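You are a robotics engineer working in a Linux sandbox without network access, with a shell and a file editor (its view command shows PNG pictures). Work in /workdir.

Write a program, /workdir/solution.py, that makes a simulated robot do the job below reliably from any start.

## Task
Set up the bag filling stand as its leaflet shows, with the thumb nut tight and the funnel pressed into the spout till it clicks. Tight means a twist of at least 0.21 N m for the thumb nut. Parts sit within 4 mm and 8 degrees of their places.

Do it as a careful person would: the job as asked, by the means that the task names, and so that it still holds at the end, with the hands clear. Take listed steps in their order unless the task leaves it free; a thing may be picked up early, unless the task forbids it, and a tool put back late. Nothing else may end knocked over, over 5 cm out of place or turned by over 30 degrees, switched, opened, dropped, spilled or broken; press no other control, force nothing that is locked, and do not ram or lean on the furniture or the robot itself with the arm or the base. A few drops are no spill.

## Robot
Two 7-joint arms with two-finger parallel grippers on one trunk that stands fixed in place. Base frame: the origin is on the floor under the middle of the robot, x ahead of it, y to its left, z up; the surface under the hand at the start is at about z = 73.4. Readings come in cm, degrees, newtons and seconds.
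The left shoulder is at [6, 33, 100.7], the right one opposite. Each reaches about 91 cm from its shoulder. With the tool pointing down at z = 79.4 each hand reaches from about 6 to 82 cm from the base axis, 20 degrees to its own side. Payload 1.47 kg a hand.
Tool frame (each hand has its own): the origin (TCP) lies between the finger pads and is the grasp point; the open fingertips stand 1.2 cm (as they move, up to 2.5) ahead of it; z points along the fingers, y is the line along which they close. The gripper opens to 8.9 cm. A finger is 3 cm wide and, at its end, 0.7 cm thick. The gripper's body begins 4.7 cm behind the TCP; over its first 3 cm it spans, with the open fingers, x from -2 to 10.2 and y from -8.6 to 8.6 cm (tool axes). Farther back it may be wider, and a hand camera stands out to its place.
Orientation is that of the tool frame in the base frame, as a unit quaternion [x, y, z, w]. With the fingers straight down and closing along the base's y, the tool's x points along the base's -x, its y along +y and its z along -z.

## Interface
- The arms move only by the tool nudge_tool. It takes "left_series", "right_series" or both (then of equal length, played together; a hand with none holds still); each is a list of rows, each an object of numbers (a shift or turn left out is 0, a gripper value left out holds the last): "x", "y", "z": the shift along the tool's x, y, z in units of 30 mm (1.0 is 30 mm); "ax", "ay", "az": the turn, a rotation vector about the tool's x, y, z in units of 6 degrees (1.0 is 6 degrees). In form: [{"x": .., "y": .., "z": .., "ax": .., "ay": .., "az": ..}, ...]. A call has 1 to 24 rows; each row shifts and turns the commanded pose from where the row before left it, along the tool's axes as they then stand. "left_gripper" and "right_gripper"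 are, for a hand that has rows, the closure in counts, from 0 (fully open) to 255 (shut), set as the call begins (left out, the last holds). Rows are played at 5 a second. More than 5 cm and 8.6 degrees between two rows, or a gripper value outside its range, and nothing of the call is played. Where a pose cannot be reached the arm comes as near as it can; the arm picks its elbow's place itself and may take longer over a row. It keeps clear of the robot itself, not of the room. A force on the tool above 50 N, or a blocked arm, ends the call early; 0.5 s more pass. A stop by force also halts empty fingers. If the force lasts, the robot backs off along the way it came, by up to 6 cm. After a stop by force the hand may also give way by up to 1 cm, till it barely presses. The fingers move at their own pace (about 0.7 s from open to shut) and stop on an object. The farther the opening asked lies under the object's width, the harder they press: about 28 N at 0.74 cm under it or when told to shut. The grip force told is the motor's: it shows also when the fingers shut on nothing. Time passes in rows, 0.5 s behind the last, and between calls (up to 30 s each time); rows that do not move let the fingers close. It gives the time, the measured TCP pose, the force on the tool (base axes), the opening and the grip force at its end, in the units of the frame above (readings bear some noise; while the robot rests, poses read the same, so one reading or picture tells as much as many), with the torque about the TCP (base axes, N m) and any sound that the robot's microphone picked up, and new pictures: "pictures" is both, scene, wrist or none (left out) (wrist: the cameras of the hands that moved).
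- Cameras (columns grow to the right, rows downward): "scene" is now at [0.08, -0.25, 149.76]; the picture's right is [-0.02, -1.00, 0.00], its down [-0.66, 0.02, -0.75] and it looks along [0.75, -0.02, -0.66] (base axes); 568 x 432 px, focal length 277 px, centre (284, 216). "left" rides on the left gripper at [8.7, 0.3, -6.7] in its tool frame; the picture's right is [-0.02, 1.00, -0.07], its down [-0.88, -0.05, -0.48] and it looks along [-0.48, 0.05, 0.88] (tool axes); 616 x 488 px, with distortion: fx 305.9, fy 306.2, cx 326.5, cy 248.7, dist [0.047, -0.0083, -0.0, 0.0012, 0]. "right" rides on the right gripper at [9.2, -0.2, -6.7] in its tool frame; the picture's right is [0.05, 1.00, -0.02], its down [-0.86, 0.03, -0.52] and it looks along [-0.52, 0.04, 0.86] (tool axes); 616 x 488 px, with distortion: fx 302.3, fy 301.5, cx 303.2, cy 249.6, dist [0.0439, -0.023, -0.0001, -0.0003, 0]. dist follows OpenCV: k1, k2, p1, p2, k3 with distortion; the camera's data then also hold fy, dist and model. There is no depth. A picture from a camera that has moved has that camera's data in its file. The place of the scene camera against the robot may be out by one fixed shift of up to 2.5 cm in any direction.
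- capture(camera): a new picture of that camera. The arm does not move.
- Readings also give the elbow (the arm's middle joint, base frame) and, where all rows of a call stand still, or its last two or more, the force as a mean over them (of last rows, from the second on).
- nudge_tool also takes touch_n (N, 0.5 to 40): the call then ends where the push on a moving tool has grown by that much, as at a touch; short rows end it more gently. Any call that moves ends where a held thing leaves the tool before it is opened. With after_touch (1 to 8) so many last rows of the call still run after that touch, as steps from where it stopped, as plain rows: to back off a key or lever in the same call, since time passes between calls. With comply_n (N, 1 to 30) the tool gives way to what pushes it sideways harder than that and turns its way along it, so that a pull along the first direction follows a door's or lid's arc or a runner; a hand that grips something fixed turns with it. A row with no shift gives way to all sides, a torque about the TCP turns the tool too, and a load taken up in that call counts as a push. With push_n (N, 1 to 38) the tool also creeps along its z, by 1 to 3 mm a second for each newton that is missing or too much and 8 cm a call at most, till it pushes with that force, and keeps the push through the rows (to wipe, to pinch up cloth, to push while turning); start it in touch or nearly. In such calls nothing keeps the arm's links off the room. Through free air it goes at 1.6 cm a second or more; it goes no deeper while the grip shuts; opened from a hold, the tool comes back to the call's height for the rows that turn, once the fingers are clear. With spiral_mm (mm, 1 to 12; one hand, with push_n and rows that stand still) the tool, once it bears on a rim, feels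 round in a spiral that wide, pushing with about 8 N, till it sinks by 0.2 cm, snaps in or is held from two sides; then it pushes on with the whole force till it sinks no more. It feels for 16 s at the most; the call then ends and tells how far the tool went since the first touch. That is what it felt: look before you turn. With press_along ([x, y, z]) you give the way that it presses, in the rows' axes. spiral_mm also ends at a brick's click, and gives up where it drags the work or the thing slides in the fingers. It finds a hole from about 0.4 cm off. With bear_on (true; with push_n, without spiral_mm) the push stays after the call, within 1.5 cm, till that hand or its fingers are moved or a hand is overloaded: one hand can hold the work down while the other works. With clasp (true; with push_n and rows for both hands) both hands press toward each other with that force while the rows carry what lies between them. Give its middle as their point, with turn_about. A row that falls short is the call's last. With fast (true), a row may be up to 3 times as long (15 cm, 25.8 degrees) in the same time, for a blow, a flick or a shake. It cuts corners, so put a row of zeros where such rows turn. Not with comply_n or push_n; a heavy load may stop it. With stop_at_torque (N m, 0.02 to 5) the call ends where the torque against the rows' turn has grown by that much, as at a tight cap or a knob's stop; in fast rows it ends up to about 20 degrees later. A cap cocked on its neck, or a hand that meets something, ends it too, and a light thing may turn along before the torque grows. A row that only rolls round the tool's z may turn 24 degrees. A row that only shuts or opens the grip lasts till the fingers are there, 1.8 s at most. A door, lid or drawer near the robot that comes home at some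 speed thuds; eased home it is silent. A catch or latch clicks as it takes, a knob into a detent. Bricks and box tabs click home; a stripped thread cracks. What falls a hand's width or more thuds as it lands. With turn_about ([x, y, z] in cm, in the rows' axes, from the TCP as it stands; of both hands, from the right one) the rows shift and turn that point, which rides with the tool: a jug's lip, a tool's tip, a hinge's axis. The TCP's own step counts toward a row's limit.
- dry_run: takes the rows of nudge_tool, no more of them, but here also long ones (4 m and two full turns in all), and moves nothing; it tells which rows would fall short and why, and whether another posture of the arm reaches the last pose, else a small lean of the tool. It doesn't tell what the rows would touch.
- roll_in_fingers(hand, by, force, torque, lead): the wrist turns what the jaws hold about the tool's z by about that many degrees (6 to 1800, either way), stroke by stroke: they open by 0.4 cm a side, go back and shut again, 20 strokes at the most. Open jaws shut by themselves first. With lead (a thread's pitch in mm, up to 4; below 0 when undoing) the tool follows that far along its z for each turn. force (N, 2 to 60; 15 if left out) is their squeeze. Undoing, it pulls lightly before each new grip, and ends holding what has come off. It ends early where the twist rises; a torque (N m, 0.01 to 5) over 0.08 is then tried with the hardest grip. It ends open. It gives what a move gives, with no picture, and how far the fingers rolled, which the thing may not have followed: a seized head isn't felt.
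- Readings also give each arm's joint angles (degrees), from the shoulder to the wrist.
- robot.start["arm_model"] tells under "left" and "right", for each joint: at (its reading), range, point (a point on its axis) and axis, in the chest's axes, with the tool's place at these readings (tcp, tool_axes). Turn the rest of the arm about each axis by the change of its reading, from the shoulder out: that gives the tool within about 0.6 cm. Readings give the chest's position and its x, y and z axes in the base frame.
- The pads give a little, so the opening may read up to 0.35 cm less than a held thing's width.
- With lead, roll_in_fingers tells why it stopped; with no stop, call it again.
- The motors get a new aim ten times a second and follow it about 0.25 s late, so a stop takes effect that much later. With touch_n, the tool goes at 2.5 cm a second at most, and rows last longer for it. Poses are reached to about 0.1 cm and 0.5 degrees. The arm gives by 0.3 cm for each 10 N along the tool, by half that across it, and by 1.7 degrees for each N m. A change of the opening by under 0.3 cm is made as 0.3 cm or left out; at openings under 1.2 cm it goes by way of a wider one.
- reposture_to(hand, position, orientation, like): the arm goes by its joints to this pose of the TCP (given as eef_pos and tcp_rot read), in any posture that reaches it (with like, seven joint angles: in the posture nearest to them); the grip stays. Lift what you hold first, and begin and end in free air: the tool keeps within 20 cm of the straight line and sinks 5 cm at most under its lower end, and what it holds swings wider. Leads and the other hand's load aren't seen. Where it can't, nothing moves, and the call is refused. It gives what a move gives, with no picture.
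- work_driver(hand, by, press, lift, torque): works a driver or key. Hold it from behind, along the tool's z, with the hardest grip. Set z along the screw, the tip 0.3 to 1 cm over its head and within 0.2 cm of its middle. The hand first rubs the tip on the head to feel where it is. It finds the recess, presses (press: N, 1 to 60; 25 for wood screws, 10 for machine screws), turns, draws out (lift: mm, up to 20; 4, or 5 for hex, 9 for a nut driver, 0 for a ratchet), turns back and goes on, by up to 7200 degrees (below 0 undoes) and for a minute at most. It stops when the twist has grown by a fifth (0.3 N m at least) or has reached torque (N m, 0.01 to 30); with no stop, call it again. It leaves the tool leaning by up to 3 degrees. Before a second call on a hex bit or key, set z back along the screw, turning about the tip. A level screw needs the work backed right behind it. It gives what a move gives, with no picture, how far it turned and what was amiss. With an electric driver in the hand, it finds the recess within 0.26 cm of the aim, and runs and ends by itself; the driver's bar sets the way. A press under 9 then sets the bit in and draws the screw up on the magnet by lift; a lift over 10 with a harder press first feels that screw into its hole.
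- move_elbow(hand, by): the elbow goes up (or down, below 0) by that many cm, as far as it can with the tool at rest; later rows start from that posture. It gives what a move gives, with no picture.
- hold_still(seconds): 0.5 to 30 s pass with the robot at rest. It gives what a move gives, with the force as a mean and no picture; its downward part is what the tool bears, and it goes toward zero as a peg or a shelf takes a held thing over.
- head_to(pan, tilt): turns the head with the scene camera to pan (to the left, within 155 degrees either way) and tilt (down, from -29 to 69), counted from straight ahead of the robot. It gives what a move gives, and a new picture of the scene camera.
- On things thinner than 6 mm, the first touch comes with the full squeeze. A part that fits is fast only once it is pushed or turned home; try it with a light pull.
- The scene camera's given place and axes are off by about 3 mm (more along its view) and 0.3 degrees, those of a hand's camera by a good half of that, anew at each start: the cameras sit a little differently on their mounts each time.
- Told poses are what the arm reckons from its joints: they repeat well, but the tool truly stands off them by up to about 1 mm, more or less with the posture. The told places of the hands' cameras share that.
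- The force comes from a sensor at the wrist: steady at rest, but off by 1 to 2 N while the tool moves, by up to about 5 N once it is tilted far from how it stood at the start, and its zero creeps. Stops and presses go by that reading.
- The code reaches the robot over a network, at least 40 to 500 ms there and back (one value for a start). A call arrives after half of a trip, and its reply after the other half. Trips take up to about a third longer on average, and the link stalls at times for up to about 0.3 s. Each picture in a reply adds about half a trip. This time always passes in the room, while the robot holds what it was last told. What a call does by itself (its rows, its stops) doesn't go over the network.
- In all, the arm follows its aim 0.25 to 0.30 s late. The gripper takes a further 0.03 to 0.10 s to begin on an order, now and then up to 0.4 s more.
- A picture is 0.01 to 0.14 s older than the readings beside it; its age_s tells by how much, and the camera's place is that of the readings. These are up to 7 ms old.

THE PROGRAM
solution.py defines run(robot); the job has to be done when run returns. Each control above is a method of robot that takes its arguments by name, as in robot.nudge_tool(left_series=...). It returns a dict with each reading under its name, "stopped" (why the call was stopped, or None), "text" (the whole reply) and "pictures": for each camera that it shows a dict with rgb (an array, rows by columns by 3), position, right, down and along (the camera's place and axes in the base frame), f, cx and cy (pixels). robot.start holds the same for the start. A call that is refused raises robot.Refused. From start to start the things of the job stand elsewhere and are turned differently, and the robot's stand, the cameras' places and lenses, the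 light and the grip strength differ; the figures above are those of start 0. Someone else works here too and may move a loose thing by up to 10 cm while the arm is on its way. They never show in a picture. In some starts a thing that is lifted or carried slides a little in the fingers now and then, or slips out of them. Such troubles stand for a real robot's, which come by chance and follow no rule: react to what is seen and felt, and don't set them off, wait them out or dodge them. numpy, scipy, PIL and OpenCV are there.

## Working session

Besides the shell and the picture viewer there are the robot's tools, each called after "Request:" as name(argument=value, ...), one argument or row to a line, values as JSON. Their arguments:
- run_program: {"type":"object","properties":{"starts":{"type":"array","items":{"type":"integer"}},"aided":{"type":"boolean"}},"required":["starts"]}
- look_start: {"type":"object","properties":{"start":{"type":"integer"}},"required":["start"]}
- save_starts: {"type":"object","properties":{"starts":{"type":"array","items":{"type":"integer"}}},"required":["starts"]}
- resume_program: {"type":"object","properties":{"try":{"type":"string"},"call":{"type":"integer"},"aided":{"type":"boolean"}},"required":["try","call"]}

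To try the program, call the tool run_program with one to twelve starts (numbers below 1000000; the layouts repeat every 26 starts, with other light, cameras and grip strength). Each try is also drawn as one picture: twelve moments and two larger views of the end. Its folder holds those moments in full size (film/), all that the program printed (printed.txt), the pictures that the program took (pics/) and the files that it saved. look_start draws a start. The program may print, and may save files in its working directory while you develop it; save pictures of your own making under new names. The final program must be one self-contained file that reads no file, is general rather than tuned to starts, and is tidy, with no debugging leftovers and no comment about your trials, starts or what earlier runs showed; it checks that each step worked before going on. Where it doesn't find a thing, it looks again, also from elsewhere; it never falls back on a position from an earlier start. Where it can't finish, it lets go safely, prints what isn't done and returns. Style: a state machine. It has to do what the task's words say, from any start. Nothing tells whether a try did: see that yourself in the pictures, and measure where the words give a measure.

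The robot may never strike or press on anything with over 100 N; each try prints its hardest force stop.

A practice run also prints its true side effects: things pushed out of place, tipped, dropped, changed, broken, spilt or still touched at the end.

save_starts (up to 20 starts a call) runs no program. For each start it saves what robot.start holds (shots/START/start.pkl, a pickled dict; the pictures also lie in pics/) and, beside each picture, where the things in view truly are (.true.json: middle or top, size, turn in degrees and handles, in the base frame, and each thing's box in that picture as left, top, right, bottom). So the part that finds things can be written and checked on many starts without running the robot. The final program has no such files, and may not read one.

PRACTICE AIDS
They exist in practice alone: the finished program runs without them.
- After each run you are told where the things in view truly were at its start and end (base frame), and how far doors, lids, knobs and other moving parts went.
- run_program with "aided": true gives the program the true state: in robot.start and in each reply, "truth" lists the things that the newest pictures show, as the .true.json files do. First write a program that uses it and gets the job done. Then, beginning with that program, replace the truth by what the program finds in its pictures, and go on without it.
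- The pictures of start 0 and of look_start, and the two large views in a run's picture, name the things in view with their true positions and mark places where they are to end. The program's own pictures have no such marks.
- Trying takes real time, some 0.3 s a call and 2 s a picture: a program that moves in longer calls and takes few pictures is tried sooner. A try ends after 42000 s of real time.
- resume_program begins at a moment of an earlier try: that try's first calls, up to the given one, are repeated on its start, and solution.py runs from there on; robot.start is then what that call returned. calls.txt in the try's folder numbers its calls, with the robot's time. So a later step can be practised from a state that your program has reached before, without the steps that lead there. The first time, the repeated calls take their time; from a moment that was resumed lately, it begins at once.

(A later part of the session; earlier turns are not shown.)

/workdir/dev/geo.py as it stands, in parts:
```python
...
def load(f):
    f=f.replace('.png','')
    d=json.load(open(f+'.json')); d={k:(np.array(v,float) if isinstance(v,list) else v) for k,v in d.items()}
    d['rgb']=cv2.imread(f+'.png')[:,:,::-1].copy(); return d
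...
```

```bash
cd /workdir && ls -la . src dev runs && wc -l src/* dev/*
```

```text
.:
total 60
drwxr-xr-x  8 agent agent  4096 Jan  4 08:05 .
drwxr-xr-x 22 root  root   4096 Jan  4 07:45 ..
drwxr-xr-x  3 agent agent  4096 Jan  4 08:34 dev
drwxr-xr-x  2 agent agent  4096 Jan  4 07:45 pics
drwxr-xr-x 21 agent agent  4096 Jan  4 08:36 runs
drwxr-xr-x 15 agent agent  4096 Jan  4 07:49 shots
-rw-r--r--  1 agent agent 27082 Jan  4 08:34 solution.py
drwxr-xr-x  2 agent agent  4096 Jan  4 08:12 src
drwxr-xr-x  3 agent agent  4096 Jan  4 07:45 start0

dev:
total 4632
drwxr-xr-x 3 agent agent    4096 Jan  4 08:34 .
drwxr-xr-x 8 agent agent    4096 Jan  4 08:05 ..
drwxr-xr-x 2 agent agent    4096 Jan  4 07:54 __pycache__
-rw-r--r-- 1 agent agent    3102 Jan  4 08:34 collect.py
-rw-r--r-- 1 agent agent    4103 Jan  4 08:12 exp1.py
-rw-r--r-- 1 agent agent     693 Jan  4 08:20 exp2.py
-rw-r--r-- 1 agent agent    1805 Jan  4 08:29 exp3.py
-rw-r--r-- 1 agent agent    1580 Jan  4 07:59 geo.py
-rw-r--r-- 1 agent agent    2567 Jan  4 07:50 lib0.py
-rw-r--r-- 1 agent agent 1402236 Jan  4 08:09 m.png
-rw-r--r-- 1 agent agent 3288005 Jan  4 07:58 m2.png
-rw-r--r-- 1 agent agent     784 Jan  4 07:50 mont.py
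-rw-r--r-- 1 agent agent    1840 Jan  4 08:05 shapefit.py

runs:
total 84
drwxr-xr-x 21 agent agent 4096 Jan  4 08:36 .
drwxr-xr-x  8 agent agent 4096 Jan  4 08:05 ..
drwxr-xr-x  3 agent agent 4096 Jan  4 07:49 002_start1
drwxr-xr-x  4 agent agent 4096 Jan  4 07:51 003_start0
drwxr-xr-x  4 agent agent 4096 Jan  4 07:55 004_start0
drwxr-xr-x  4 agent agent 4096 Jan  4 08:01 005_start0
drwxr-xr-x  4 agent agent 4096 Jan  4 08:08 006_start2
drwxr-xr-x  4 agent agent 4096 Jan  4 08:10 007_start0
drwxr-xr-x  4 agent agent 4096 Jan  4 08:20 008_start2
drwxr-xr-x  4 agent agent 4096 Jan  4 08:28 009_start2
drwxr-xr-x  4 agent agent 4096 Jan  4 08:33 010_start2
drwxr-xr-x  4 agent agent 4096 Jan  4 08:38 011_start0
drwxr-xr-x  4 agent agent 4096 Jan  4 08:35 011_start1
drwxr-xr-x  4 agent agent 4096 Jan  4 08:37 011_start10
drwxr-xr-x  4 agent agent 4096 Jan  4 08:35 011_start11
drwxr-xr-x  4 agent agent 4096 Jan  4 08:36 011_start3
drwxr-xr-x  4 agent agent 4096 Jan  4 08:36 011_start5
drwxr-xr-x  4 agent agent 4096 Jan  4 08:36 011_start6
drwxr-xr-x  4 agent agent 4096 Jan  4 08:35 011_start7
drwxr-xr-x  4 agent agent 4096 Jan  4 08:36 011_start8
drwxr-xr-x  4 agent agent 4096 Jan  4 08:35 011_start9

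src:
total 44
drwxr-xr-x 2 agent agent 4096 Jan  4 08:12 .
drwxr-xr-x 8 agent agent 4096 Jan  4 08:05 ..
-rw-r--r-- 1 agent agent 1557 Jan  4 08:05 a_geometry.py
-rw-r--r-- 1 agent agent 4478 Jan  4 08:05 b_shapes.py
-rw-r--r-- 1 agent agent 6477 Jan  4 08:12 c_parts.py
-rw-r--r-- 1 agent agent 3405 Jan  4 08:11 d_kinematics.py
-rw-r--r-- 1 agent agent 4433 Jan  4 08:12 f_hand.py
-rw-r--r-- 1 agent agent 3630 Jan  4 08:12 g_planner.py
     65 src/a_geometry.py
     86 src/b_shapes.py
    112 src/c_parts.py
     69 src/d_kinematics.py
    109 src/f_hand.py
     67 src/g_planner.py
      0 dev/__pycache__
     52 dev/collect.py
     63 dev/exp1.py
     11 dev/exp2.py
     24 dev/exp3.py
     27 dev/geo.py
     53 dev/lib0.py
   5173 dev/m.png
  14141 dev/m2.png
     14 dev/mont.py
     24 dev/shapefit.py
  20090 totalwc: dev/__pycache__: Is a directory
```

```bash
cd /workdir && cat src/a_geometry.py src/b_shapes.py src/c_parts.py
```

```text
import itertools
import re

import cv2
import numpy as np
from scipy import ndimage
from scipy.spatial import cKDTree
from scipy.spatial.transform import Rotation

# ----------------------------------------------------------------------------
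# Rigid motions: 4 x 4 matrices, lengths in cm, angles in degrees
# ----------------------------------------------------------------------------

X, Y, Z = np.eye(3)


def unit(v):
    v = np.asarray(v, float)
    return v / np.maximum(np.linalg.norm(v, axis=-1, keepdims=True), 1e-12)


def frame(rotation=np.eye(3), origin=(0, 0, 0)):
    pose = np.eye(4)
    pose[:3, :3], pose[:3, 3] = rotation, origin
    return pose


def shift(vector):
    return frame(origin=vector)


def turn(rotation_vector, about=(0, 0, 0)):
    rotation = Rotation.from_rotvec(np.array(rotation_vector, float), degrees=True).as_matrix()
    return frame(rotation, about - rotation @ about)


def turn_vector(rotation):
    return Rotation.from_matrix(rotation[:3, :3]).as_rotvec(degrees=True)


def inv(pose):
    return np.linalg.inv(pose)


def apply(pose, points):
    return np.asarray(points, float) @ pose[:3, :3].T + pose[:3, 3]


def angle_between(a, b):
    return float(np.degrees(np.arccos(np.clip(unit(a) @ unit(b), -1, 1))))


def swing(a, b):
    """The shortest rotation vector that takes direction a to direction b."""
    return unit(np.cross(a, b)) * angle_between(a, b)


def heading(vector):
    return float(np.degrees(np.arctan2(vector[1], vector[0])))


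def wrap(angle):
    return (angle + 180) % 360 - 180


# ----------------------------------------------------------------------------
# Shapes
# ----------------------------------------------------------------------------

def lathe(profile, sides=48, at=(0, 0, 0)):
    """Quads of a closed, anticlockwise (radius, height) profile swept round z; radii are to the flats."""
    angles = (np.arange(sides + 1) + 0.5) * 2 * np.pi / sides
    rim = np.c_[np.cos(angles), np.sin(angles), 0 * angles] / np.cos(np.pi / sides)
    rings = [radius * rim + height * Z + at for radius, height in profile]
    return np.concatenate([np.stack([a[:-1], a[1:], b[1:], b[:-1]], 1)
                           for a, b in zip(rings, rings[1:] + rings[:1])])


def cuboid(low, high):
    low, high = np.minimum(low, high), np.maximum(low, high)
    corners = np.array(list(itertools.product(*zip(low, high))), float)
    return corners[[[0, 1, 3, 2], [4, 6, 7, 5], [0, 4, 5, 1], [2, 3, 7, 6], [0, 2, 6, 4], [1, 5, 7, 3]]]


def quad_normals(quads):
    return np.cross(quads[:, 2] - quads[:, 0], quads[:, 3] - quads[:, 1]) / 2


def hidden(points, quads):
    """Which points lie behind one of the quads, seen from the origin."""
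    quads = quads[(quad_normals(quads) * quads[:, 0]).sum(1) < 0]
    a, b, c = np.concatenate([quads[:, [0, 1, 2]], quads[:, [0, 2, 3]]]).transpose(1, 0, 2)
    volume = (a * np.cross(b, c)).sum(1, keepdims=True)
    solid = volume[:, 0] < -1e-6
    nearer = (points - 0.06 * unit(points)).T.astype(np.float32)
    u, v, w = ((np.cross(p, q)[solid] / volume[solid]).astype(np.float32) @ nearer
               for p, q in ((b, c), (c, a), (a, b)))
    return ((np.minimum(np.minimum(u, v), w) > 0) & (u + v + w > 1)).any(0)


class Shape:
    """A solid made of quads, with points along its edges and over its skin."""

    def __init__(self, *pieces):
        quads = np.concatenate(pieces)
        self.quads = quads[np.linalg.norm(quad_normals(quads), axis=1) > 1e-7]
        self.normals = unit(quad_normals(self.quads))
        self.corners = np.unique(self.quads.reshape(-1, 3).round(4), axis=0)
        self.low, self.high = self.corners.min(0), self.corners.max(0)
        self.middle = (self.low + self.high) / 2
        self.radius = np.linalg.norm(self.corners - self.middle, axis=1).max()
        self._sample_edges()
        self._sample_skin()

    def _sample_edges(self, spacing=0.35):
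        faces = {}
        for index, quad in enumerate(self.quads.round(4).tolist()):
            for a, b in zip(quad, quad[1:] + quad[:1]):
                if a != b:
                    faces.setdefault(tuple(sorted((tuple(a), tuple(b)))), []).append(index)
        rows = []
        for (a, b), pair in faces.items():
            along = np.subtract(b, a)
            length = np.linalg.norm(along)
            count = max(1, round(length / spacing))
            rows += [(*(a + along * (i + 0.5) / count), *(along / length), length / count, pair[0], pair[-1])
                     for i in range(count)]
        rows = np.array(rows)
        self.edge_points, self.edge_ways, self.edge_lengths = rows[:, :3], rows[:, 3:6], rows[:, 6]
        self.edge_faces = self.normals[rows[:, 7:].astype(int)]
        self.edge_sharp = (self.edge_faces[:, 0] * self.edge_faces[:, 1]).sum(1) < 0.79

    def _sample_skin(self, spacing=0.5):
        points, normals = [], []
        for (a, b, c, d), normal in zip(self.quads, self.normals):
            across, along = (1 + int(2 * np.linalg.norm(side) / spacing) for side in (b - a, d - a))
            u, v = (g.reshape(-1, 1) for g in np.meshgrid((np.arange(across) + 0.5) / across,
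                                                          (np.arange(along) + 0.5) / along))
            points.append((1 - v) * (a + u * (b - a)) + v * (d + u * (c - d)))
            normals.append(np.tile(normal, (len(u), 1)))
        points, normals = np.concatenate(points), np.concatenate(normals)
        keep = np.unique(np.c_[np.floor(points / spacing), normals[:, 2] > 0], axis=0, return_index=True)[1]
        self.skin, self.skin_normals = points[keep], normals[keep]

    def edges_seen_from(self, eye):
        """Indices of the edge points on the outline or on a crease that the shape itself does not hide."""
        facing = np.einsum('nfk,nk->nf', self.edge_faces, eye - self.edge_points) > 0
        index = np.flatnonzero((facing[:, 0] != facing[:, 1]) | (self.edge_sharp & facing.all(1)))
        return index[~hidden(self.edge_points[index] - eye, self.quads - eye)]


# ----------------------------------------------------------------------------
# The stand and its parts. Each stands on its origin with z up. The base's
# origin is under the post, and its ring lies toward -x.
# ----------------------------------------------------------------------------

BASE, DISH, SLEEVE, RING_ARM, NUT, SPOUT, FUNNEL = (
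    'stand base', 'spill dish', 'spacer sleeve', 'ring arm', 'thumb nut', 'bag spout', 'funnel')
LEAFLET_ORDER = (DISH, SLEEVE, RING_ARM, NUT, SPOUT, FUNNEL)

SPAN, PLATE, POST_TOP = 7.9, 1.2, 17.0
SLEEVE_LENGTH, ARM_HEIGHT, NUT_HEIGHT, SPOUT_HEIGHT, SPOUT_TUBE, FUNNEL_NECK = 12.9, 1.52, 1.42, 6.3, 4.6, 1.5
ARM_TOP = PLATE + SLEEVE_LENGTH + ARM_HEIGHT

PIECES = {
    BASE: [cuboid((-13.2, -6.2, 0), (2.5, 6.2, PLATE)),
           lathe([(4.05, PLATE), (4.45, PLATE), (4.45, 1.6), (4.05, 1.6)], at=-SPAN * X),
           lathe([(0, PLATE), (.57, PLATE), (.57, 15.3), (.4, 15.55), (0, 15.55)], 4),
           lathe([(0, 15.55), (.35, 15.55), (.35, 16.9), (.27, POST_TOP), (0, POST_TOP)], 16)],
    DISH: [lathe([(0, 0), (3.9, 0), (3.9, .7), (4.4, 2.5), (4.12, 2.5), (3.65, .7), (3.65, .3), (0, .3)])],
    SLEEVE: [lathe([(1.05, 0), (1.3, 0), (1.3, SLEEVE_LENGTH), (1.05, SLEEVE_LENGTH), (.88, 12.7), (.88, .2)], 32)],
    RING_ARM: [lathe([(1.8, 0), (2.67, 0), (2.67, ARM_HEIGHT), (2, ARM_HEIGHT), (1.8, 1.3)], at=-SPAN * X),
               cuboid((-5.45, -1.03, 0), (-1.52, 1.03, ARM_HEIGHT)),
               lathe([(.75, 0), (1.52, 0), (1.52, ARM_HEIGHT), (.75, ARM_HEIGHT), (.62, 1.4), (.62, .12)], 4)],
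    NUT: [lathe([(.36, 0), (1.3, 0), (1.45, .2), (1.45, 1.22), (1.3, NUT_HEIGHT), (.36, NUT_HEIGHT)], 10)],
    SPOUT: [lathe([(1.2, 0), (1.45, 0), (1.72, .6), (1.72, SPOUT_TUBE), (2.29, SPOUT_TUBE), (2.29, SPOUT_HEIGHT),
                   (1.6, SPOUT_HEIGHT), (1.47, 6.15), (1.47, 4.6), (1.2, 4.6)], 32)],
    FUNNEL: [lathe([(1.1, 0), (1.25, 0), (1.42, .3), (1.42, FUNNEL_NECK), (1.95, FUNNEL_NECK), (1.95, 2.4), (1.5, 2.4),
                    (5.15, 5.9), (5.15, 7.6), (4.9, 7.6), (4.9, 6), (1.1, 2.4)])],
}

# seat: the part's place on the base. entry: how far above it the part first meets the stand.
# spins: in how many turns about its axis it is taken or fitted. pinch: the point that the finger
# ends reach, closing along x. slope: the lean of the wall there. width: what lies between the pads.
HANDLING = {
    DISH: dict(seat=(-SPAN, 0, PLATE), entry=0.5, spins=24, pinch=(3.83, 0, 0.85), slope=15, width=0.5, pitch=30),
    SLEEVE: dict(seat=(0, 0, PLATE), entry=POST_TOP - PLATE, spins=24, pinch=(0, 0, 9.8), width=2.6, pitch=60,
                 reversible=True),
    RING_ARM: dict(seat=(0, 0, PLATE + SLEEVE_LENGTH), entry=POST_TOP - PLATE - SLEEVE_LENGTH, spins=1,
                   pinch=(0, 0, 0.25), across=90, width=3.04, pitch=30, reversible=True),
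    NUT: dict(seat=(0, 0, ARM_TOP), entry=POST_TOP - ARM_TOP, spins=10, pinch=(0, 0, 0.25), width=2.9, pitch=30,
              reversible=True),
    SPOUT: dict(seat=(-SPAN, 0, ARM_TOP - SPOUT_TUBE), entry=SPOUT_TUBE, spins=24, pinch=(0, 0, 4.85), width=4.58,
                pitch=60),
    FUNNEL: dict(seat=(-SPAN, 0, ARM_TOP - SPOUT_TUBE + SPOUT_HEIGHT - FUNNEL_NECK), entry=FUNNEL_NECK, spins=24,
                 pinch=(4.92, 0, 6.05), width=0.5, pitch=40),
}


class Part:
    """A part at its true size: its shape, how it is taken, and where it is believed to be."""

    def __init__(self, name, scale, seat=(0, 0, 0), entry=0, spins=1, pinch=(0, 0, 0), slope=0, across=0,
                 width=0, pitch=0, reversible=False):
        self.name, self.reversible, self.most_pitch = name, reversible, pitch
        self.shape = Shape(*(scale * piece for piece in PIECES[name]))
        self.seat, self.entry, self.width = shift(scale * np.array(seat)), scale * entry, scale * width
        self.spins = np.array([turn(Z * 360 * i / spins) for i in range(spins)])
        self.pinch = (shift(scale * np.array(pinch)) @ turn(Z * across) @ turn(Y * slope)
                      @ frame(np.c_[Y, X, -Z]))
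        self.pose = None

    def grasp(self, pitch, flipped=False, aside=0.0):
        """The tool's pose in the part's frame, leaning by pitch about the line along which the fingers close."""
        side = -1 if pitch > 0 else 1
        corner = side * (FINGER_HALF_WIDTH * (1 - abs(pitch) / 45) + aside)
        return (self.pinch @ turn(Z * 180 * flipped) @ shift(corner * X) @ turn(Y * pitch)
                @ shift((-side * FINGER_HALF_WIDTH, 0, -finger_reach(self.width))))

    def skin(self):
        return apply(self.pose, self.shape.skin)


# ----------------------------------------------------------------------------
# The gripper's shape, in the tool's frame
# ----------------------------------------------------------------------------

FULL_OPENING, FINGER_HALF_WIDTH = 8.87, 1.5


def finger_reach(opening):
    return float(np.interp(opening, [0, 1.9, 3.3, 4.7, 5.8, 6.8, 7.9, FULL_OPENING],
                           [2.44, 2.52, 2.47, 2.32, 2.14, 1.92, 1.59, 1.21]))


def gripper_boxes(opening, camera):
    """Boxes (low and high corners) round the fingers, their links, the body, the camera and the wrist."""
    tip, pad, half = finger_reach(opening), opening / 2, FINGER_HALF_WIDTH
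    finger = np.array([[(-half, pad, tip - 1.1), (half, pad + 0.7, tip)],
                       [(-half, pad, tip - 4.0), (half, pad + 1.3, tip - 1.1)],
                       [(-half, pad, tip - 5.7), (half, pad + 2.8, tip - 4.0)],
                       [(-half, pad, -9.0), (half, 5.4 + 0.8 * pad, tip - 5.7)]])
    body = np.array([[(-2.6, -5.3, -8), (2.6, 5.3, -4.7)],
                     [(-5.9, -5.3, -19), (3.8, 5.3, -8)],
                     [camera + (-1.8, -1.8, -3.3), camera + (2.6, 1.8, 1.0)],
                     [(3, -1.5, -12.5), (camera[0], 1.5, camera[2] - 1.2)],
                     [(-11, -11, -33), (11, 11, -20)]])
    return np.sort(np.concatenate([finger, finger * [1, -1, 1], body]), axis=1)


def gap_to_boxes(points, boxes):
    """The least distance from the points to the boxes; below zero where one lies inside."""
    least = np.inf
    for low, high in boxes:
        outside = np.maximum(low - points, points - high)
        worst = outside.max(1)
        near = worst < min(least, 6.0)
        if near.any():
            gaps = np.linalg.norm(np.maximum(outside[near], 0), axis=1) + np.minimum(worst[near], 0)
            least = min(least, gaps.min())
    return float(min(least, 6.0))
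```

```bash
cd /workdir && cat src/d_kinematics.py src/f_hand.py src/g_planner.py
```

```text
# ----------------------------------------------------------------------------
# Arm kinematics
# ----------------------------------------------------------------------------

class Arm:
    """One arm's chain of joints, in the base frame."""

    ROLL_LIMIT = 150
    EASY_POSTURE = np.array([0., 20, 0, 95, 0, 60, 0])

    def __init__(self, model, chest):
        self.rest = np.array(model['at'])
        self.limits = np.array(model['range'])
        self.points = apply(chest, model['point'])
        self.axes = unit(np.array(model['axis']) @ chest[:3, :3].T)
        tool_axes = Rotation.from_matrix(np.array(model['tool_axes']).T).as_matrix()
        self.tool = chest @ frame(tool_axes, model['tcp'])
        self.shoulder, elbow, wrist, flange = self.points[[0, 3, 4, 6]]
        self.length = np.linalg.norm(elbow - self.shoulder) + np.linalg.norm(wrist - elbow)
        wrist_in_tool = apply(inv(self.tool), wrist)
        self.wrist_back, self.wrist_aside = -wrist_in_tool[2], np.linalg.norm(wrist_in_tool[:2])
        self.roll_sign = np.sign(self.axes[6] @ self.tool[:3, 2])

    def forward(self, joints):
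        """The tool's pose and its Jacobian (cm and degrees per degree)."""
        pose, axes, points = np.eye(4), [], []
        for axis, point, angle in zip(self.axes, self.points, joints - self.rest):
            axes.append(pose[:3, :3] @ axis)
            points.append(apply(pose, point))
            pose = pose @ turn(axis * angle, point)
        pose = pose @ self.tool
        return pose, np.r_[np.radians(np.cross(axes, pose[:3, 3] - points)).T, np.transpose(axes)]

    def follow(self, joints, poses):
        """The joint angles that track the poses with the least joint motion."""
        track = []
        for goal in poses:
            for _ in range(2):
                pose, jacobian = self.forward(joints)
                error = np.r_[goal[:3, 3] - pose[:3, 3], turn_vector(goal @ inv(pose))]
                joints = joints + jacobian.T @ np.linalg.solve(jacobian @ jacobian.T + 1e-4 * np.eye(6), error)
            track.append(joints)
        return np.array(track)

    def shoulder_in_tool(self, poses):
        return np.einsum('...ij,...i->...j', poses[..., :3, :3], self.shoulder - poses[..., :3, 3])

    def slack(self, poses):
        """How much farther the wrist could stretch at these tool poses."""
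        seen = self.shoulder_in_tool(poses)
        return self.length - np.hypot(seen[..., 2] + self.wrist_back,
                                      np.linalg.norm(seen[..., :2], axis=-1) - self.wrist_aside)

    def roll(self, poses):
        """About where the last joint stands at these tool poses, with the elbow up."""
        inward = unit((self.shoulder - poses[..., :3, 3] + self.wrist_back * poses[..., :3, 2]) * [1, 1, 0])
        along = poses[..., :3, 2]
        inward = inward - (along - Z) * ((inward * along).sum(-1) / np.maximum(1 - along[..., 2], 1e-6))[..., None]
        seen = np.einsum('...ij,...i->...j', poses[..., :3, :3], -inward)
        return -self.roll_sign * np.degrees(np.arctan2(seen[..., 1], seen[..., 0]))

    def posture(self, pose):
        """An elbow-up posture near the given tool pose."""
        joints = self.EASY_POSTURE.copy()
        joints[0] = self.axes[0, 2] * heading(pose[:3, 3] - self.wrist_back * pose[:3, 2] - self.shoulder)
        joints[6] = self.roll(pose)
        return joints


# ----------------------------------------------------------------------------
# Moving a hand
# ----------------------------------------------------------------------------

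class Setback(Exception):
    """A step did not go as meant; the state machine decides how to go on."""


FINGERS_DOWN = frame(np.diag([1., -1, -1]))


def tool_pose(position, yaw, lean=(0, 0, 0)):
    """Fingers down with the camera toward yaw, then leant by a level rotation vector."""
    return shift(position) @ turn(lean) @ turn(Z * yaw) @ FINGERS_DOWN


def yaw_and_lean(pose):
    lean = swing(-Z, pose[:3, 2])
    return heading((turn(-lean) @ pose)[:3, 0]), lean


def between(start, goal, step=4.0, extra_turns=0):
    """Poses from just after start to goal, near enough to each other to be rows."""
    (yaw, lean), (end_yaw, end_lean) = yaw_and_lean(start), yaw_and_lean(goal)
    way, spin, tip = goal[:3, 3] - start[:3, 3], wrap(end_yaw - yaw) + 360 * extra_turns, end_lean - lean
    count = int(max(np.linalg.norm(way) / step, (abs(spin) + np.linalg.norm(tip)) / 8.2)) + 1
    return [tool_pose(start[:3, 3] + t * way, yaw + t * spin, lean + t * tip)
            for t in np.arange(1, count + 1) / count]


class Link:
    """The robot's controls, with the newest readings."""

    def __init__(self, robot):
        self.robot, self.readings = robot, robot.start

    def call(self, control, **arguments):
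        try:
            reply = getattr(self.robot, control)(**arguments)
        except self.robot.Refused as refusal:
            raise Setback(f'{control} was refused: {refusal}') from refusal
        if 'left_eef_pos' in reply:
            self.readings = reply
        return reply


class Hand:
    """One arm with its gripper and camera."""

    def __init__(self, link, side):
        self.link, self.side = link, side
        start = link.robot.start
        chest = frame(np.transpose(start['chest axes']), start['chest position'])
        self.arm = Arm(start['arm_model'][side], chest)
        picture = start['pictures'].get(side) or link.call('capture', camera=side)['pictures'][side]
        self.mount = inv(self.pose) @ camera_pose(picture)
        self.correction = np.eye(4)
        outward = np.sign(self.arm.shoulder[1])
        self.parking = tool_pose(self.arm.shoulder + (28, 24 * outward, 4), 0)

    def reading(self, name):
        return np.array(self.link.readings[f'{self.side}_{name}'], float)

    @property
    def pose(self):
        return frame(Rotation.from_quat(self.reading('tcp_rot')).as_matrix(), self.reading('eef_pos'))

    @property
    def opening(self):
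        return float(self.reading('width'))

    def boxes(self, opening=None):
        return gripper_boxes(self.opening if opening is None else opening, self.mount[:3, 3])

    def rows(self, poses):
        steps = [inv(a) @ b for a, b in zip([self.pose, *poses], poses)]
        return [dict(zip(('x', 'y', 'z', 'ax', 'ay', 'az'), np.r_[step[:3, 3] / 3, turn_vector(step) / 6].tolist()))
                for step in steps]

    def play(self, poses, opening=None, **options):
        """Runs through the poses and gives the last reply; ends at the first stop."""
        rows = self.rows(poses)
        if opening is not None:
            options[f'{self.side}_gripper'] = int(np.clip(round(255 * (1 - opening / FULL_OPENING)), 0, 255))
        for first in range(0, len(rows), 24):
            reply = self.link.call('nudge_tool', **{f'{self.side}_series': rows[first:first + 24]}, **options)
            if reply['stopped']:
                break
        return reply

    def move(self, goal, step=4.0, **options):
        return self.play(between(self.pose, goal, step), **options)

    def set_opening(self, opening):
        return self.play([self.pose], opening)

    def can_follow(self, poses, margin=8):
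        track = self.arm.follow(self.reading('joint angles'), [self.pose, *poses])
        spare = np.minimum(track - self.arm.limits[:, 0], self.arm.limits[:, 1] - track)
        return bool((spare >= np.minimum(margin, spare[0] - 2)).all() and np.abs(np.diff(track, axis=0)).max() < 45)

    def within_reach(self, pose, slack=1.0):
        """The pose, drawn toward the shoulder as far as it takes to reach it."""
        inward = unit((self.arm.shoulder - pose[:3, 3]) * [1, 1, 0])
        for _ in range(4):
            pose = shift(inward * max(0, slack - self.arm.slack(pose))) @ pose
        return pose


# ----------------------------------------------------------------------------
# Free space: ways to travel, to take a part and to put it down
# ----------------------------------------------------------------------------

BACK_OFF = 5.0


class Space:
    """The table and the points above it that a hand and its load must keep off."""

    def __init__(self, table, points):
        self.table, self.points, self.tree = table, points, cKDTree(points)

    def gap(self, pose, boxes, load=None):
        """The least distance of the gripper and its load (points in the tool's frame) from things."""
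        near = self.points[self.tree.query_ball_point(apply(pose, -13 * Z), 28)]
        gap = gap_to_boxes(apply(inv(pose), near), boxes)
        if load is not None:
            load = apply(pose, load)
            gap = min(gap, self.tree.query(load, distance_upper_bound=4)[0].min(), load[:, 2].min() - self.table)
        return gap

    def over_table(self, pose, boxes):
        """Whether the fingers are off the table and the rest of the hand well off it."""
        heights = pose[2, 3] + (boxes * pose[2, :3]).min(1).sum(1) - self.table
        return heights[[0, 1, 4, 5]].min() > 0.1 and np.delete(heights, [0, 1, 4, 5]).min() > 1.0

    def route(self, hand, goal, load=None, opening=None):
        """The lowest way up, across and down to the goal that is free and within the joints' ranges."""
        start, boxes = hand.pose, hand.boxes(max(hand.opening, opening or 0))
        ends = [min(1.5, self.gap(pose, boxes, load) - 0.4) for pose in (start, goal)]
        slack = min(1.5, hand.arm.slack(start), hand.arm.slack(goal))
        for height, turns in itertools.product(self.table + np.arange(6, 46, 3), (0, 1, -1)):
            over = [shift(Z * max(0, height - pose[2, 3])) @ pose for pose in (start, goal)]
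            legs = [between(start, over[0], 3.2), between(*over, 3.8, turns), between(over[1], goal, 3.2)]
            if len(legs[1]) > 55:
                continue
            legs = [[hand.within_reach(pose, slack) for pose in leg] for leg in legs]
            needs = [ends[0]] * len(legs[0]) + [2.0] * len(legs[1]) + [ends[1]] * len(legs[2])
            path = sum(legs, [])
            if all(self.gap(pose, boxes, load) >= need for pose, need in zip(path, needs)) and hand.can_follow(path):
                return path
        return None

    def best_pose(self, hand, poses, opening, rise=0.0, extra=0.0, least_gap=0.15):
        """The cost and index of the best of the tool poses, each to be left backward and reached from above."""
        arm, boxes = hand.arm, hand.boxes(opening)
        variants = np.array([poses, poses @ shift(-BACK_OFF * Z), shift(rise * Z) @ poses])
        slack, roll = arm.slack(variants), np.abs(arm.roll(variants)).max(0)
        lean = np.degrees(np.arccos(np.clip(-poses[:, 2, 2], -1, 1)))
        costs = (extra + (lean / 35) ** 2 + (roll / 160) ** 4 + np.maximum(0, 1 - slack.min(0) / 5) ** 2 * 3
                 + np.maximum(0, slack.max(0) - 32) / 8)
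        costs[(slack.min(0) < 1.0) | (slack.max(0) > 44) | (roll > arm.ROLL_LIMIT) | (lean > 62)] = np.inf
        best = np.inf, None
        for index in np.argsort(costs):
            if costs[index] >= best[0]:
                break
            if not self.over_table(poses[index], boxes):
                continue
            swept = boxes - np.array([BACK_OFF * Z, 0 * Z])
            gap = self.gap(poses[index], swept)
            cost = costs[index] + 4 * max(0, 1 - gap / 3) ** 2
            if gap > least_gap and cost < best[0]:
                best = cost, index
        return best
```

```bash
cd /workdir && cat dev/collect.py dev/exp1.py dev/mont.py dev/geo.py dev/shapefit.py
```

```text
import pickle, time
np.set_printoptions(precision=2,suppress=True)
def camera_pose(p): return frame(np.transpose([p['right'],p['down'],p['along']]),p['position'])
TN={BASE:'filling stand base',FUNNEL:'filling funnel'}
def run(robot):
    link=Link(robot); H={s:Hand(link,s) for s in('left','right')}
    T={}; log=[]; rng=np.random.default_rng(int(abs(robot.start['left_eef_pos'][0])*100)); t0=time.time()
    def keep(h,tag,rep):
        for o in rep['truth']: T[o['name']]=o
        p=dict(rep['pictures'][h.side]); p['rgb']=cv2.imencode('.png',p['rgb'])[1]
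        log.append(dict(tag=tag,side=h.side,pic=p,tool=h.pose,opening=h.opening,truth={o['name']:o for o in rep['truth']}))
    for h in H.values(): keep(h,'start',robot.start)
    free=Space(73.4,np.array([[200.,0,0]]))
    def go(h,goal,sp,load=None,opening=None):
        path=sp.route(h,goal,load,opening)
        if not path: print('no route'); return False
        rep=h.play(path,opening)
        if rep['stopped']: print(rep['stopped'])
        return True
    def shot(h,tag): keep(h,tag,link.call('capture',camera=h.side))
    for h in H.values(): go(h,h.parking,free)
    for h in H.values():
        sg=np.sign(h.arm.shoulder[1])
        for y in (32,8):
            for d in ((6,0,0),(0,0,0),(0,-6*sg,0)):
                g=tool_pose((0,0,0),0,-30*Y); g=shift(np.array([59,y*sg,114])+d-(g@h.mount)[:3,3])@g
                go(h,g,free,None,0.5); shot(h,'survey')
        go(h,h.parking,free)
    b=T[TN[BASE]]; s=(b['size'][2]/17+b['size'][1]/15.7+b['size'][0]/12.4)/3; table=b['foot_top_z'][0]
    pts=[]
    for n,o in T.items():
        sz=np.array(o['size'])/2
        if o['tilt']%180>20: sz=np.array([max(sz)*1.1]*2+[(o['foot_top_z'][1]-o['foot_top_z'][0])/2]) if 'press' not in n else np.array([8,5,18])
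        p=Shape(cuboid(-sz,sz)).skin[::7]
        if 'leaflet' in n: p=p[(p[:,1]+sz[1])>(p[:,2]+sz[2])*0.4]
        if n==TN[BASE]: pts.append(apply(shift(o['centre'])@turn(Z*(o['yaw']+90)),Part(BASE,s).shape.skin-Part(BASE,s).shape.middle)); continue
        pts.append(apply(shift(o['centre'])@turn(Z*o['yaw']),p))
    sp=Space(table,np.concatenate(pts))
    bp=shift(b['centre'])@turn(Z*(b['yaw']+90))
    targets=[(n,np.array(T[TN.get(n,n)]['centre'])+(4*Z if n==SLEEVE else 0),d) for n,d in zip(LEAFLET_ORDER,(18,20,19,16,18,22))]+[('post',apply(bp,(5.3,0,6)),17),(BASE,apply(bp,(0,0,-7)),22)]
    for h in H.values():
        for n,c,d in targets:
            if (c[1]>b['centre'][1])!=(h.side=='left') and n not in('post',BASE): continue
            for k in range(2):
                C=[]
                for i in range(60):
                    g=tool_pose((0,0,0),rng.uniform(-120,0) if k else rng.uniform(0,120),(rng.uniform(-20,20),rng.uniform(-40,0),0)); cam=g@h.mount
                    C.append(shift(c-cam[:3,3]-d*unit(cam[:3,2]-.1*cam[:3,1]))@g)
                cost,i=sp.best_pose(h,np.array(C),8.87,0,rng.uniform(0,2,60),1.5)
                if i is not None and go(h,C[i],sp,None,8.87): shot(h,n)
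        go(h,h.parking,sp)
    pickle.dump(log,open('log.pkl','wb')); print(len(log),time.time()-t0)
import pickle, time
def camera_pose(p): return frame(np.transpose([p['right'],p['down'],p['along']]),p['position'])
TN={BASE:'filling stand base',FUNNEL:'filling funnel'}
def extra(rep): return {k:v for k,v in rep.items() if not k.startswith(('left_','right_','chest','head','stopped in')) and 'joints allow' not in k and k not in('text','truth','pictures')}
def run(robot):
    link=Link(robot); H={s:Hand(link,s) for s in('left','right')}
    T={}
    def upd(rep=None):
        for o in (rep or link.readings)['truth']: T[o['name']]=o
    upd(); b=T[TN[BASE]]; s=(b['size'][2]/17+b['size'][1]/15.7+b['size'][0]/12.4)/3; table=b['foot_top_z'][0]
    P={n:Part(n,s,**HANDLING.get(n,{})) for n in PIECES}
    def true_pose(n):
        o=T[TN.get(n,n)]; return shift(o['centre'])@turn(Z*(o['yaw']+{BASE:90,RING_ARM:90,NUT:18}.get(n,0)))@shift(-P[n].shape.middle)
    for n in P: P[n].pose=true_pose(n)
    clutter=[]
    for n,o in T.items():
        if n in [TN.get(k,k) for k in P]: continue
        sz=np.array(o['size'])/2; pts=Shape(cuboid(-sz,sz)).skin[::5]
        if 'leaflet' in n: pts=pts[(pts[:,1]+sz[1])>(pts[:,2]+sz[2])*0.4]
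        clutter.append(apply(shift(o['centre'])@turn(Z*o['yaw']),pts))
    def space(*skip): return Space(table,np.concatenate(clutter+[p.skin() for p in P.values() if p.name not in skip]))
    def say(tag,h,rep): print(tag,h.side,h.pose[:3,3],'F',h.reading('ft_force'),'T',h.reading('wrist_torque'),'w',h.opening,h.reading('grip_force'),extra(rep))
    def go(h,goal,sp,load=None,opening=None):
        t=time.time(); path=sp.route(h,goal,load,opening); assert path
        rep=h.play(path,opening); h.move(goal)
        if rep['stopped']: say('go',h,rep)
    def pic(h,n):
        upd(link.call('capture',camera=h.side)); o=T[TN.get(n,n)]; print('   truth',n,o['centre'],o['yaw'],o['tilt'],o['foot_top_z'],'base',T[TN[BASE]]['centre'],T[TN[BASE]]['yaw'],'rel',(inv(true_pose(BASE))@true_pose(n))[:3,3].round(2),'seat',P[n].seat[:3,3].round(2))
    for h in H.values(): go(h,h.parking,space())
    for n in LEAFLET_ORDER:
        p=P[n]; sp=space(n); best=(np.inf,); t=time.time(); P[BASE].pose=true_pose(BASE)
        for h in H.values():
            for pitch in range(-p.most_pitch,p.most_pitch+1,10):
                for fl in (0,1):
                    g=p.grasp(pitch,fl); a=p.pose@p.spins@g; c=P[BASE].pose@p.seat@p.spins@g
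                    c0=abs(pitch)/(3 if n==NUT else 30)
                    if c0>best[0]: continue
                    c1,i=sp.best_pose(h,a,p.width+2,3)
                    if c0+c1>best[0]: continue
                    c2,j=sp.best_pose(h,c,p.width+1.5,p.entry+1)
                    if c0+c1+c2<best[0]: best=(c0+c1+c2,h,pitch,g,a[i],c[j])
        _,h,pitch,g,a,c=best; print('=====',n,best[0],h.side,pitch,'plan %.1fs'%(time.time()-t))
        for o in H.values():
            if o is not h and np.linalg.norm(o.pose[:3,3]-o.parking[:3,3])>2: go(o,o.parking,space())
        go(h,a@shift(-BACK_OFF*Z),space(),None,p.width+2); pic(h,n)
        say('down',h,h.move(a,1.0,touch_n=4)); say('grip',h,h.set_opening(0)); h.move(shift(3*Z)@h.pose); pic(h,n)
        go(h,shift((p.entry+1)*Z)@c,sp,apply(inv(g),p.shape.skin)); pic(h,n)
        say('weigh',h,link.call('hold_still',seconds=1))
        d=(P[BASE].pose@p.seat)[:3,3]-true_pose(n)[:3,3]; d[2]=0; c=shift(d)@c
        h.move(shift((p.entry+.6)*Z)@c)
        say('insert',h,h.move(shift(-.3*Z)@c,0.25 if p.entry<5 else 0.5,touch_n=4)); pic(h,n)
        if n==NUT:
            for k in range(3):
                say('roll',h,link.call('roll_in_fingers',hand=h.side,by=720,lead=1.25,torque=0.3)); pic(h,n)
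        h.set_opening(p.width+1.5); h.move(h.pose@shift(-BACK_OFF*Z)); pic(h,n); p.pose=true_pose(n)
    top=apply(p.pose,(0,0,9+2.4)); yaw=yaw_and_lean(h.pose)[0]
    go(h,tool_pose(top,yaw),space(),None,2.0)
    say('touch',h,h.move(shift(-7*Z)@h.pose,0.5,touch_n=3)); pic(h,n)
    for k in range(10):
        say('press',h,h.play([shift(-.2*Z)@h.pose]*3))
        if h.reading('ft_force')[2]>38: break
    h.move(shift(8*Z)@h.pose); pic(h,n)
    go(h,h.parking,space())
import sys, cv2, numpy as np
def mont(files, out, cols=3, scale=1.0, labels=None):
    ims=[cv2.imread(f) if isinstance(f,str) else f for f in files]
    h=max(i.shape[0] for i in ims); w=max(i.shape[1] for i in ims)
    rows=(len(ims)+cols-1)//cols
    M=np.zeros((rows*h,cols*w,3),np.uint8)
    for k,i in enumerate(ims):
        r,c=divmod(k,cols); M[r*h:r*h+i.shape[0],c*w:c*w+i.shape[1]]=i
        lab=labels[k] if labels else (files[k][-40:] if isinstance(files[k],str) else '')
        cv2.putText(M,lab,(c*w+3,r*h+14),0,0.45,(0,255,255),1)
    if scale!=1: M=cv2.resize(M,None,fx=scale,fy=scale,interpolation=cv2.INTER_AREA if scale<1 else cv2.INTER_CUBIC)
    cv2.imwrite(out,M)
if __name__=='__main__':
    mont(sys.argv[4:],sys.argv[1],int(sys.argv[2]),float(sys.argv[3]))
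import json, cv2, numpy as np
def load(f):
    f=f.replace('.png','')
    d=json.load(open(f+'.json')); d={k:(np.array(v,float) if isinstance(v,list) else v) for k,v in d.items()}
    d['rgb']=cv2.imread(f+'.png')[:,:,::-1].copy(); return d
def proj(p,X):
    X=np.asarray(X,float); q=(X-p['position'])@np.array([p['right'],p['down'],p['along']]).T
    x=q[...,0]/q[...,2]; y=q[...,1]/q[...,2]
    k1,k2,p1,p2,k3=p.get('dist',np.zeros(5)); r2=x*x+y*y; s=1+r2*(k1+r2*(k2+r2*k3))
    xd=x*s+2*p1*x*y+p2*(r2+2*x*x); yd=y*s+p1*(r2+2*y*y)+2*p2*x*y
    return np.stack([p['f']*xd+p['cx'],p.get('fy',p['f'])*yd+p['cy']],-1)
def plane(p,o,eu,ev,u0,u1,v0,v1,ppc=60,gain=2.0,grid=True):
    u=np.arange(u0,u1,1/ppc); v=np.arange(v1,v0,-1/ppc)
    U,V=np.meshgrid(u,v); X=np.asarray(o)+U[...,None]*eu+V[...,None]*ev
    m=proj(p,X).astype(np.float32)
    im=cv2.remap(p['rgb'][:,:,::-1],m[...,0],m[...,1],cv2.INTER_CUBIC)
    im=(255*np.clip(im/255.*gain,0,1)**0.7).astype(np.uint8)
    if grid:
        for a in range(int(np.ceil(u0)),int(u1)+1):
            for b in range(int(np.ceil(v0)),int(v1)+1):
                cv2.drawMarker(im,(int(round((a-u0)*ppc)),int(round((v1-b)*ppc))),(0,255,0) if a and b else (0,255,255),cv2.MARKER_CROSS,7,1)
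    return im
def top(p,c,yaw,hu,hv,**k):
    a=np.radians(yaw); return plane(p,c,np.array([np.cos(a),np.sin(a),0]),np.array([-np.sin(a),np.cos(a),0]),-hu,hu,-hv,hv,**k)
def side(p,c,hu,v0,v1,**k):
    d=np.asarray(c)-p['position']; d[2]=0; d/=np.linalg.norm(d)
    return plane(p,c,np.array([d[1],-d[0],0]),np.array([0,0,1.]),-hu,hu,v0,v1,**k)
import sys; sys.path.insert(0,'/workdir/dev')
exec(open('/workdir/src/a_geometry.py').read()); exec(open('/workdir/src/b_shapes.py').read())
from geo import load, proj
from mont import mont
def shapes():
  return dict(
  base=Shape(cuboid((-13.2,-6.2,0),(2.5,6.2,1.2)),lathe([(4.05,1.2),(4.45,1.2),(4.45,1.6),(4.05,1.6)],at=(-7.9,0,0)),
     lathe([(0,1.2),(.57,1.2),(.57,15.3),(.4,15.55),(0,15.55)],4),lathe([(0,15.55),(.35,15.55),(.35,16.9),(.27,17),(0,17)],16)),
  dish=Shape(lathe([(0,0),(3.9,0),(3.9,.7),(4.4,2.5),(4.12,2.5),(3.65,.7),(3.65,.3),(0,.3)])),
  sleeve=Shape(lathe([(1.05,0),(1.3,0),(1.3,12.9),(1.05,12.9),(.88,12.7),(.88,.2)],32)),
  arm=Shape(lathe([(1.8,0),(2.67,0),(2.67,1.52),(2,1.52),(1.8,1.3)],at=(-7.9,0,0)),cuboid((-5.45,-1.03,0),(-1.52,1.03,1.52)),lathe([(.75,0),(1.52,0),(1.52,1.52),(.75,1.52),(.62,1.4),(.62,.12)],4)),
  nut=Shape(lathe([(.36,0),(1.3,0),(1.45,.2),(1.45,1.22),(1.3,1.42),(.36,1.42)],10)),
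  spout=Shape(lathe([(1.2,0),(1.45,0),(1.72,.6),(1.72,4.6),(2.29,4.6),(2.29,6.3),(1.6,6.3),(1.47,6.15),(1.47,4.6),(1.2,4.6)],32)),
  funnel=Shape(lathe([(1.1,0),(1.25,0),(1.42,.3),(1.42,1.5),(1.95,1.5),(1.95,2.4),(1.5,2.4),(5.15,5.9),(5.15,7.6),(4.9,7.6),(4.9,6),(1.1,2.4)])))
def overlay(p,sh,T,size=460,centre=None,rad=None):
    eye=apply(inv(T),p['position']); i=sh.edges_seen_from(eye)
    uv=proj(p,apply(T,sh.edge_points[i]))
    if centre is None: lo,hi=uv.min(0),uv.max(0); c=(lo+hi)/2; r=(hi-lo).max()/2+6
    else: c=proj(p,apply(T,centre)); r=rad
    k=size/2/r; M=np.array([[-k,0,size/2+k*c[0]],[0,-k,size/2+k*c[1]]])
    im=cv2.warpAffine(p['rgb'][:,:,::-1].copy(),M,(size,size),flags=cv2.INTER_CUBIC)
    im=(255*np.clip(im/np.percentile(im,99),0,1)**0.6).astype(np.uint8)
    for q in uv@M[:,:2].T+M[:,2]: cv2.circle(im,(int(q[0]*8),int(q[1]*8)),7,(0,255,0),-1,cv2.LINE_AA,3)
    return im
```

```bash
cd /workdir && ls runs/011_start1/pics | head -40; python3 dev/mont.py dev/m.png 3 1 runs/011_start1/pics/{000_scene,*left}.png 2>&1 | head; python3 -c "
import json
for o in json.load(open('shots/1/pics/000_scene.true.json')): print(o)
"
```

```text
000_left.json
000_left.png
000_right.json
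000_right.png
000_scene.json
000_scene.png
006_left.json
006_left.png
009_left.json
009_left.png
011_left.json
011_left.png
013_left.json
013_left.png
016_left.json
016_left.png
018_left.json
018_left.png
022_right.json
022_right.png
025_right.json
025_right.png
027_right.json
027_right.png
029_right.json
029_right.png
032_right.json
032_right.png
034_right.json
034_right.png
time_s
things
```

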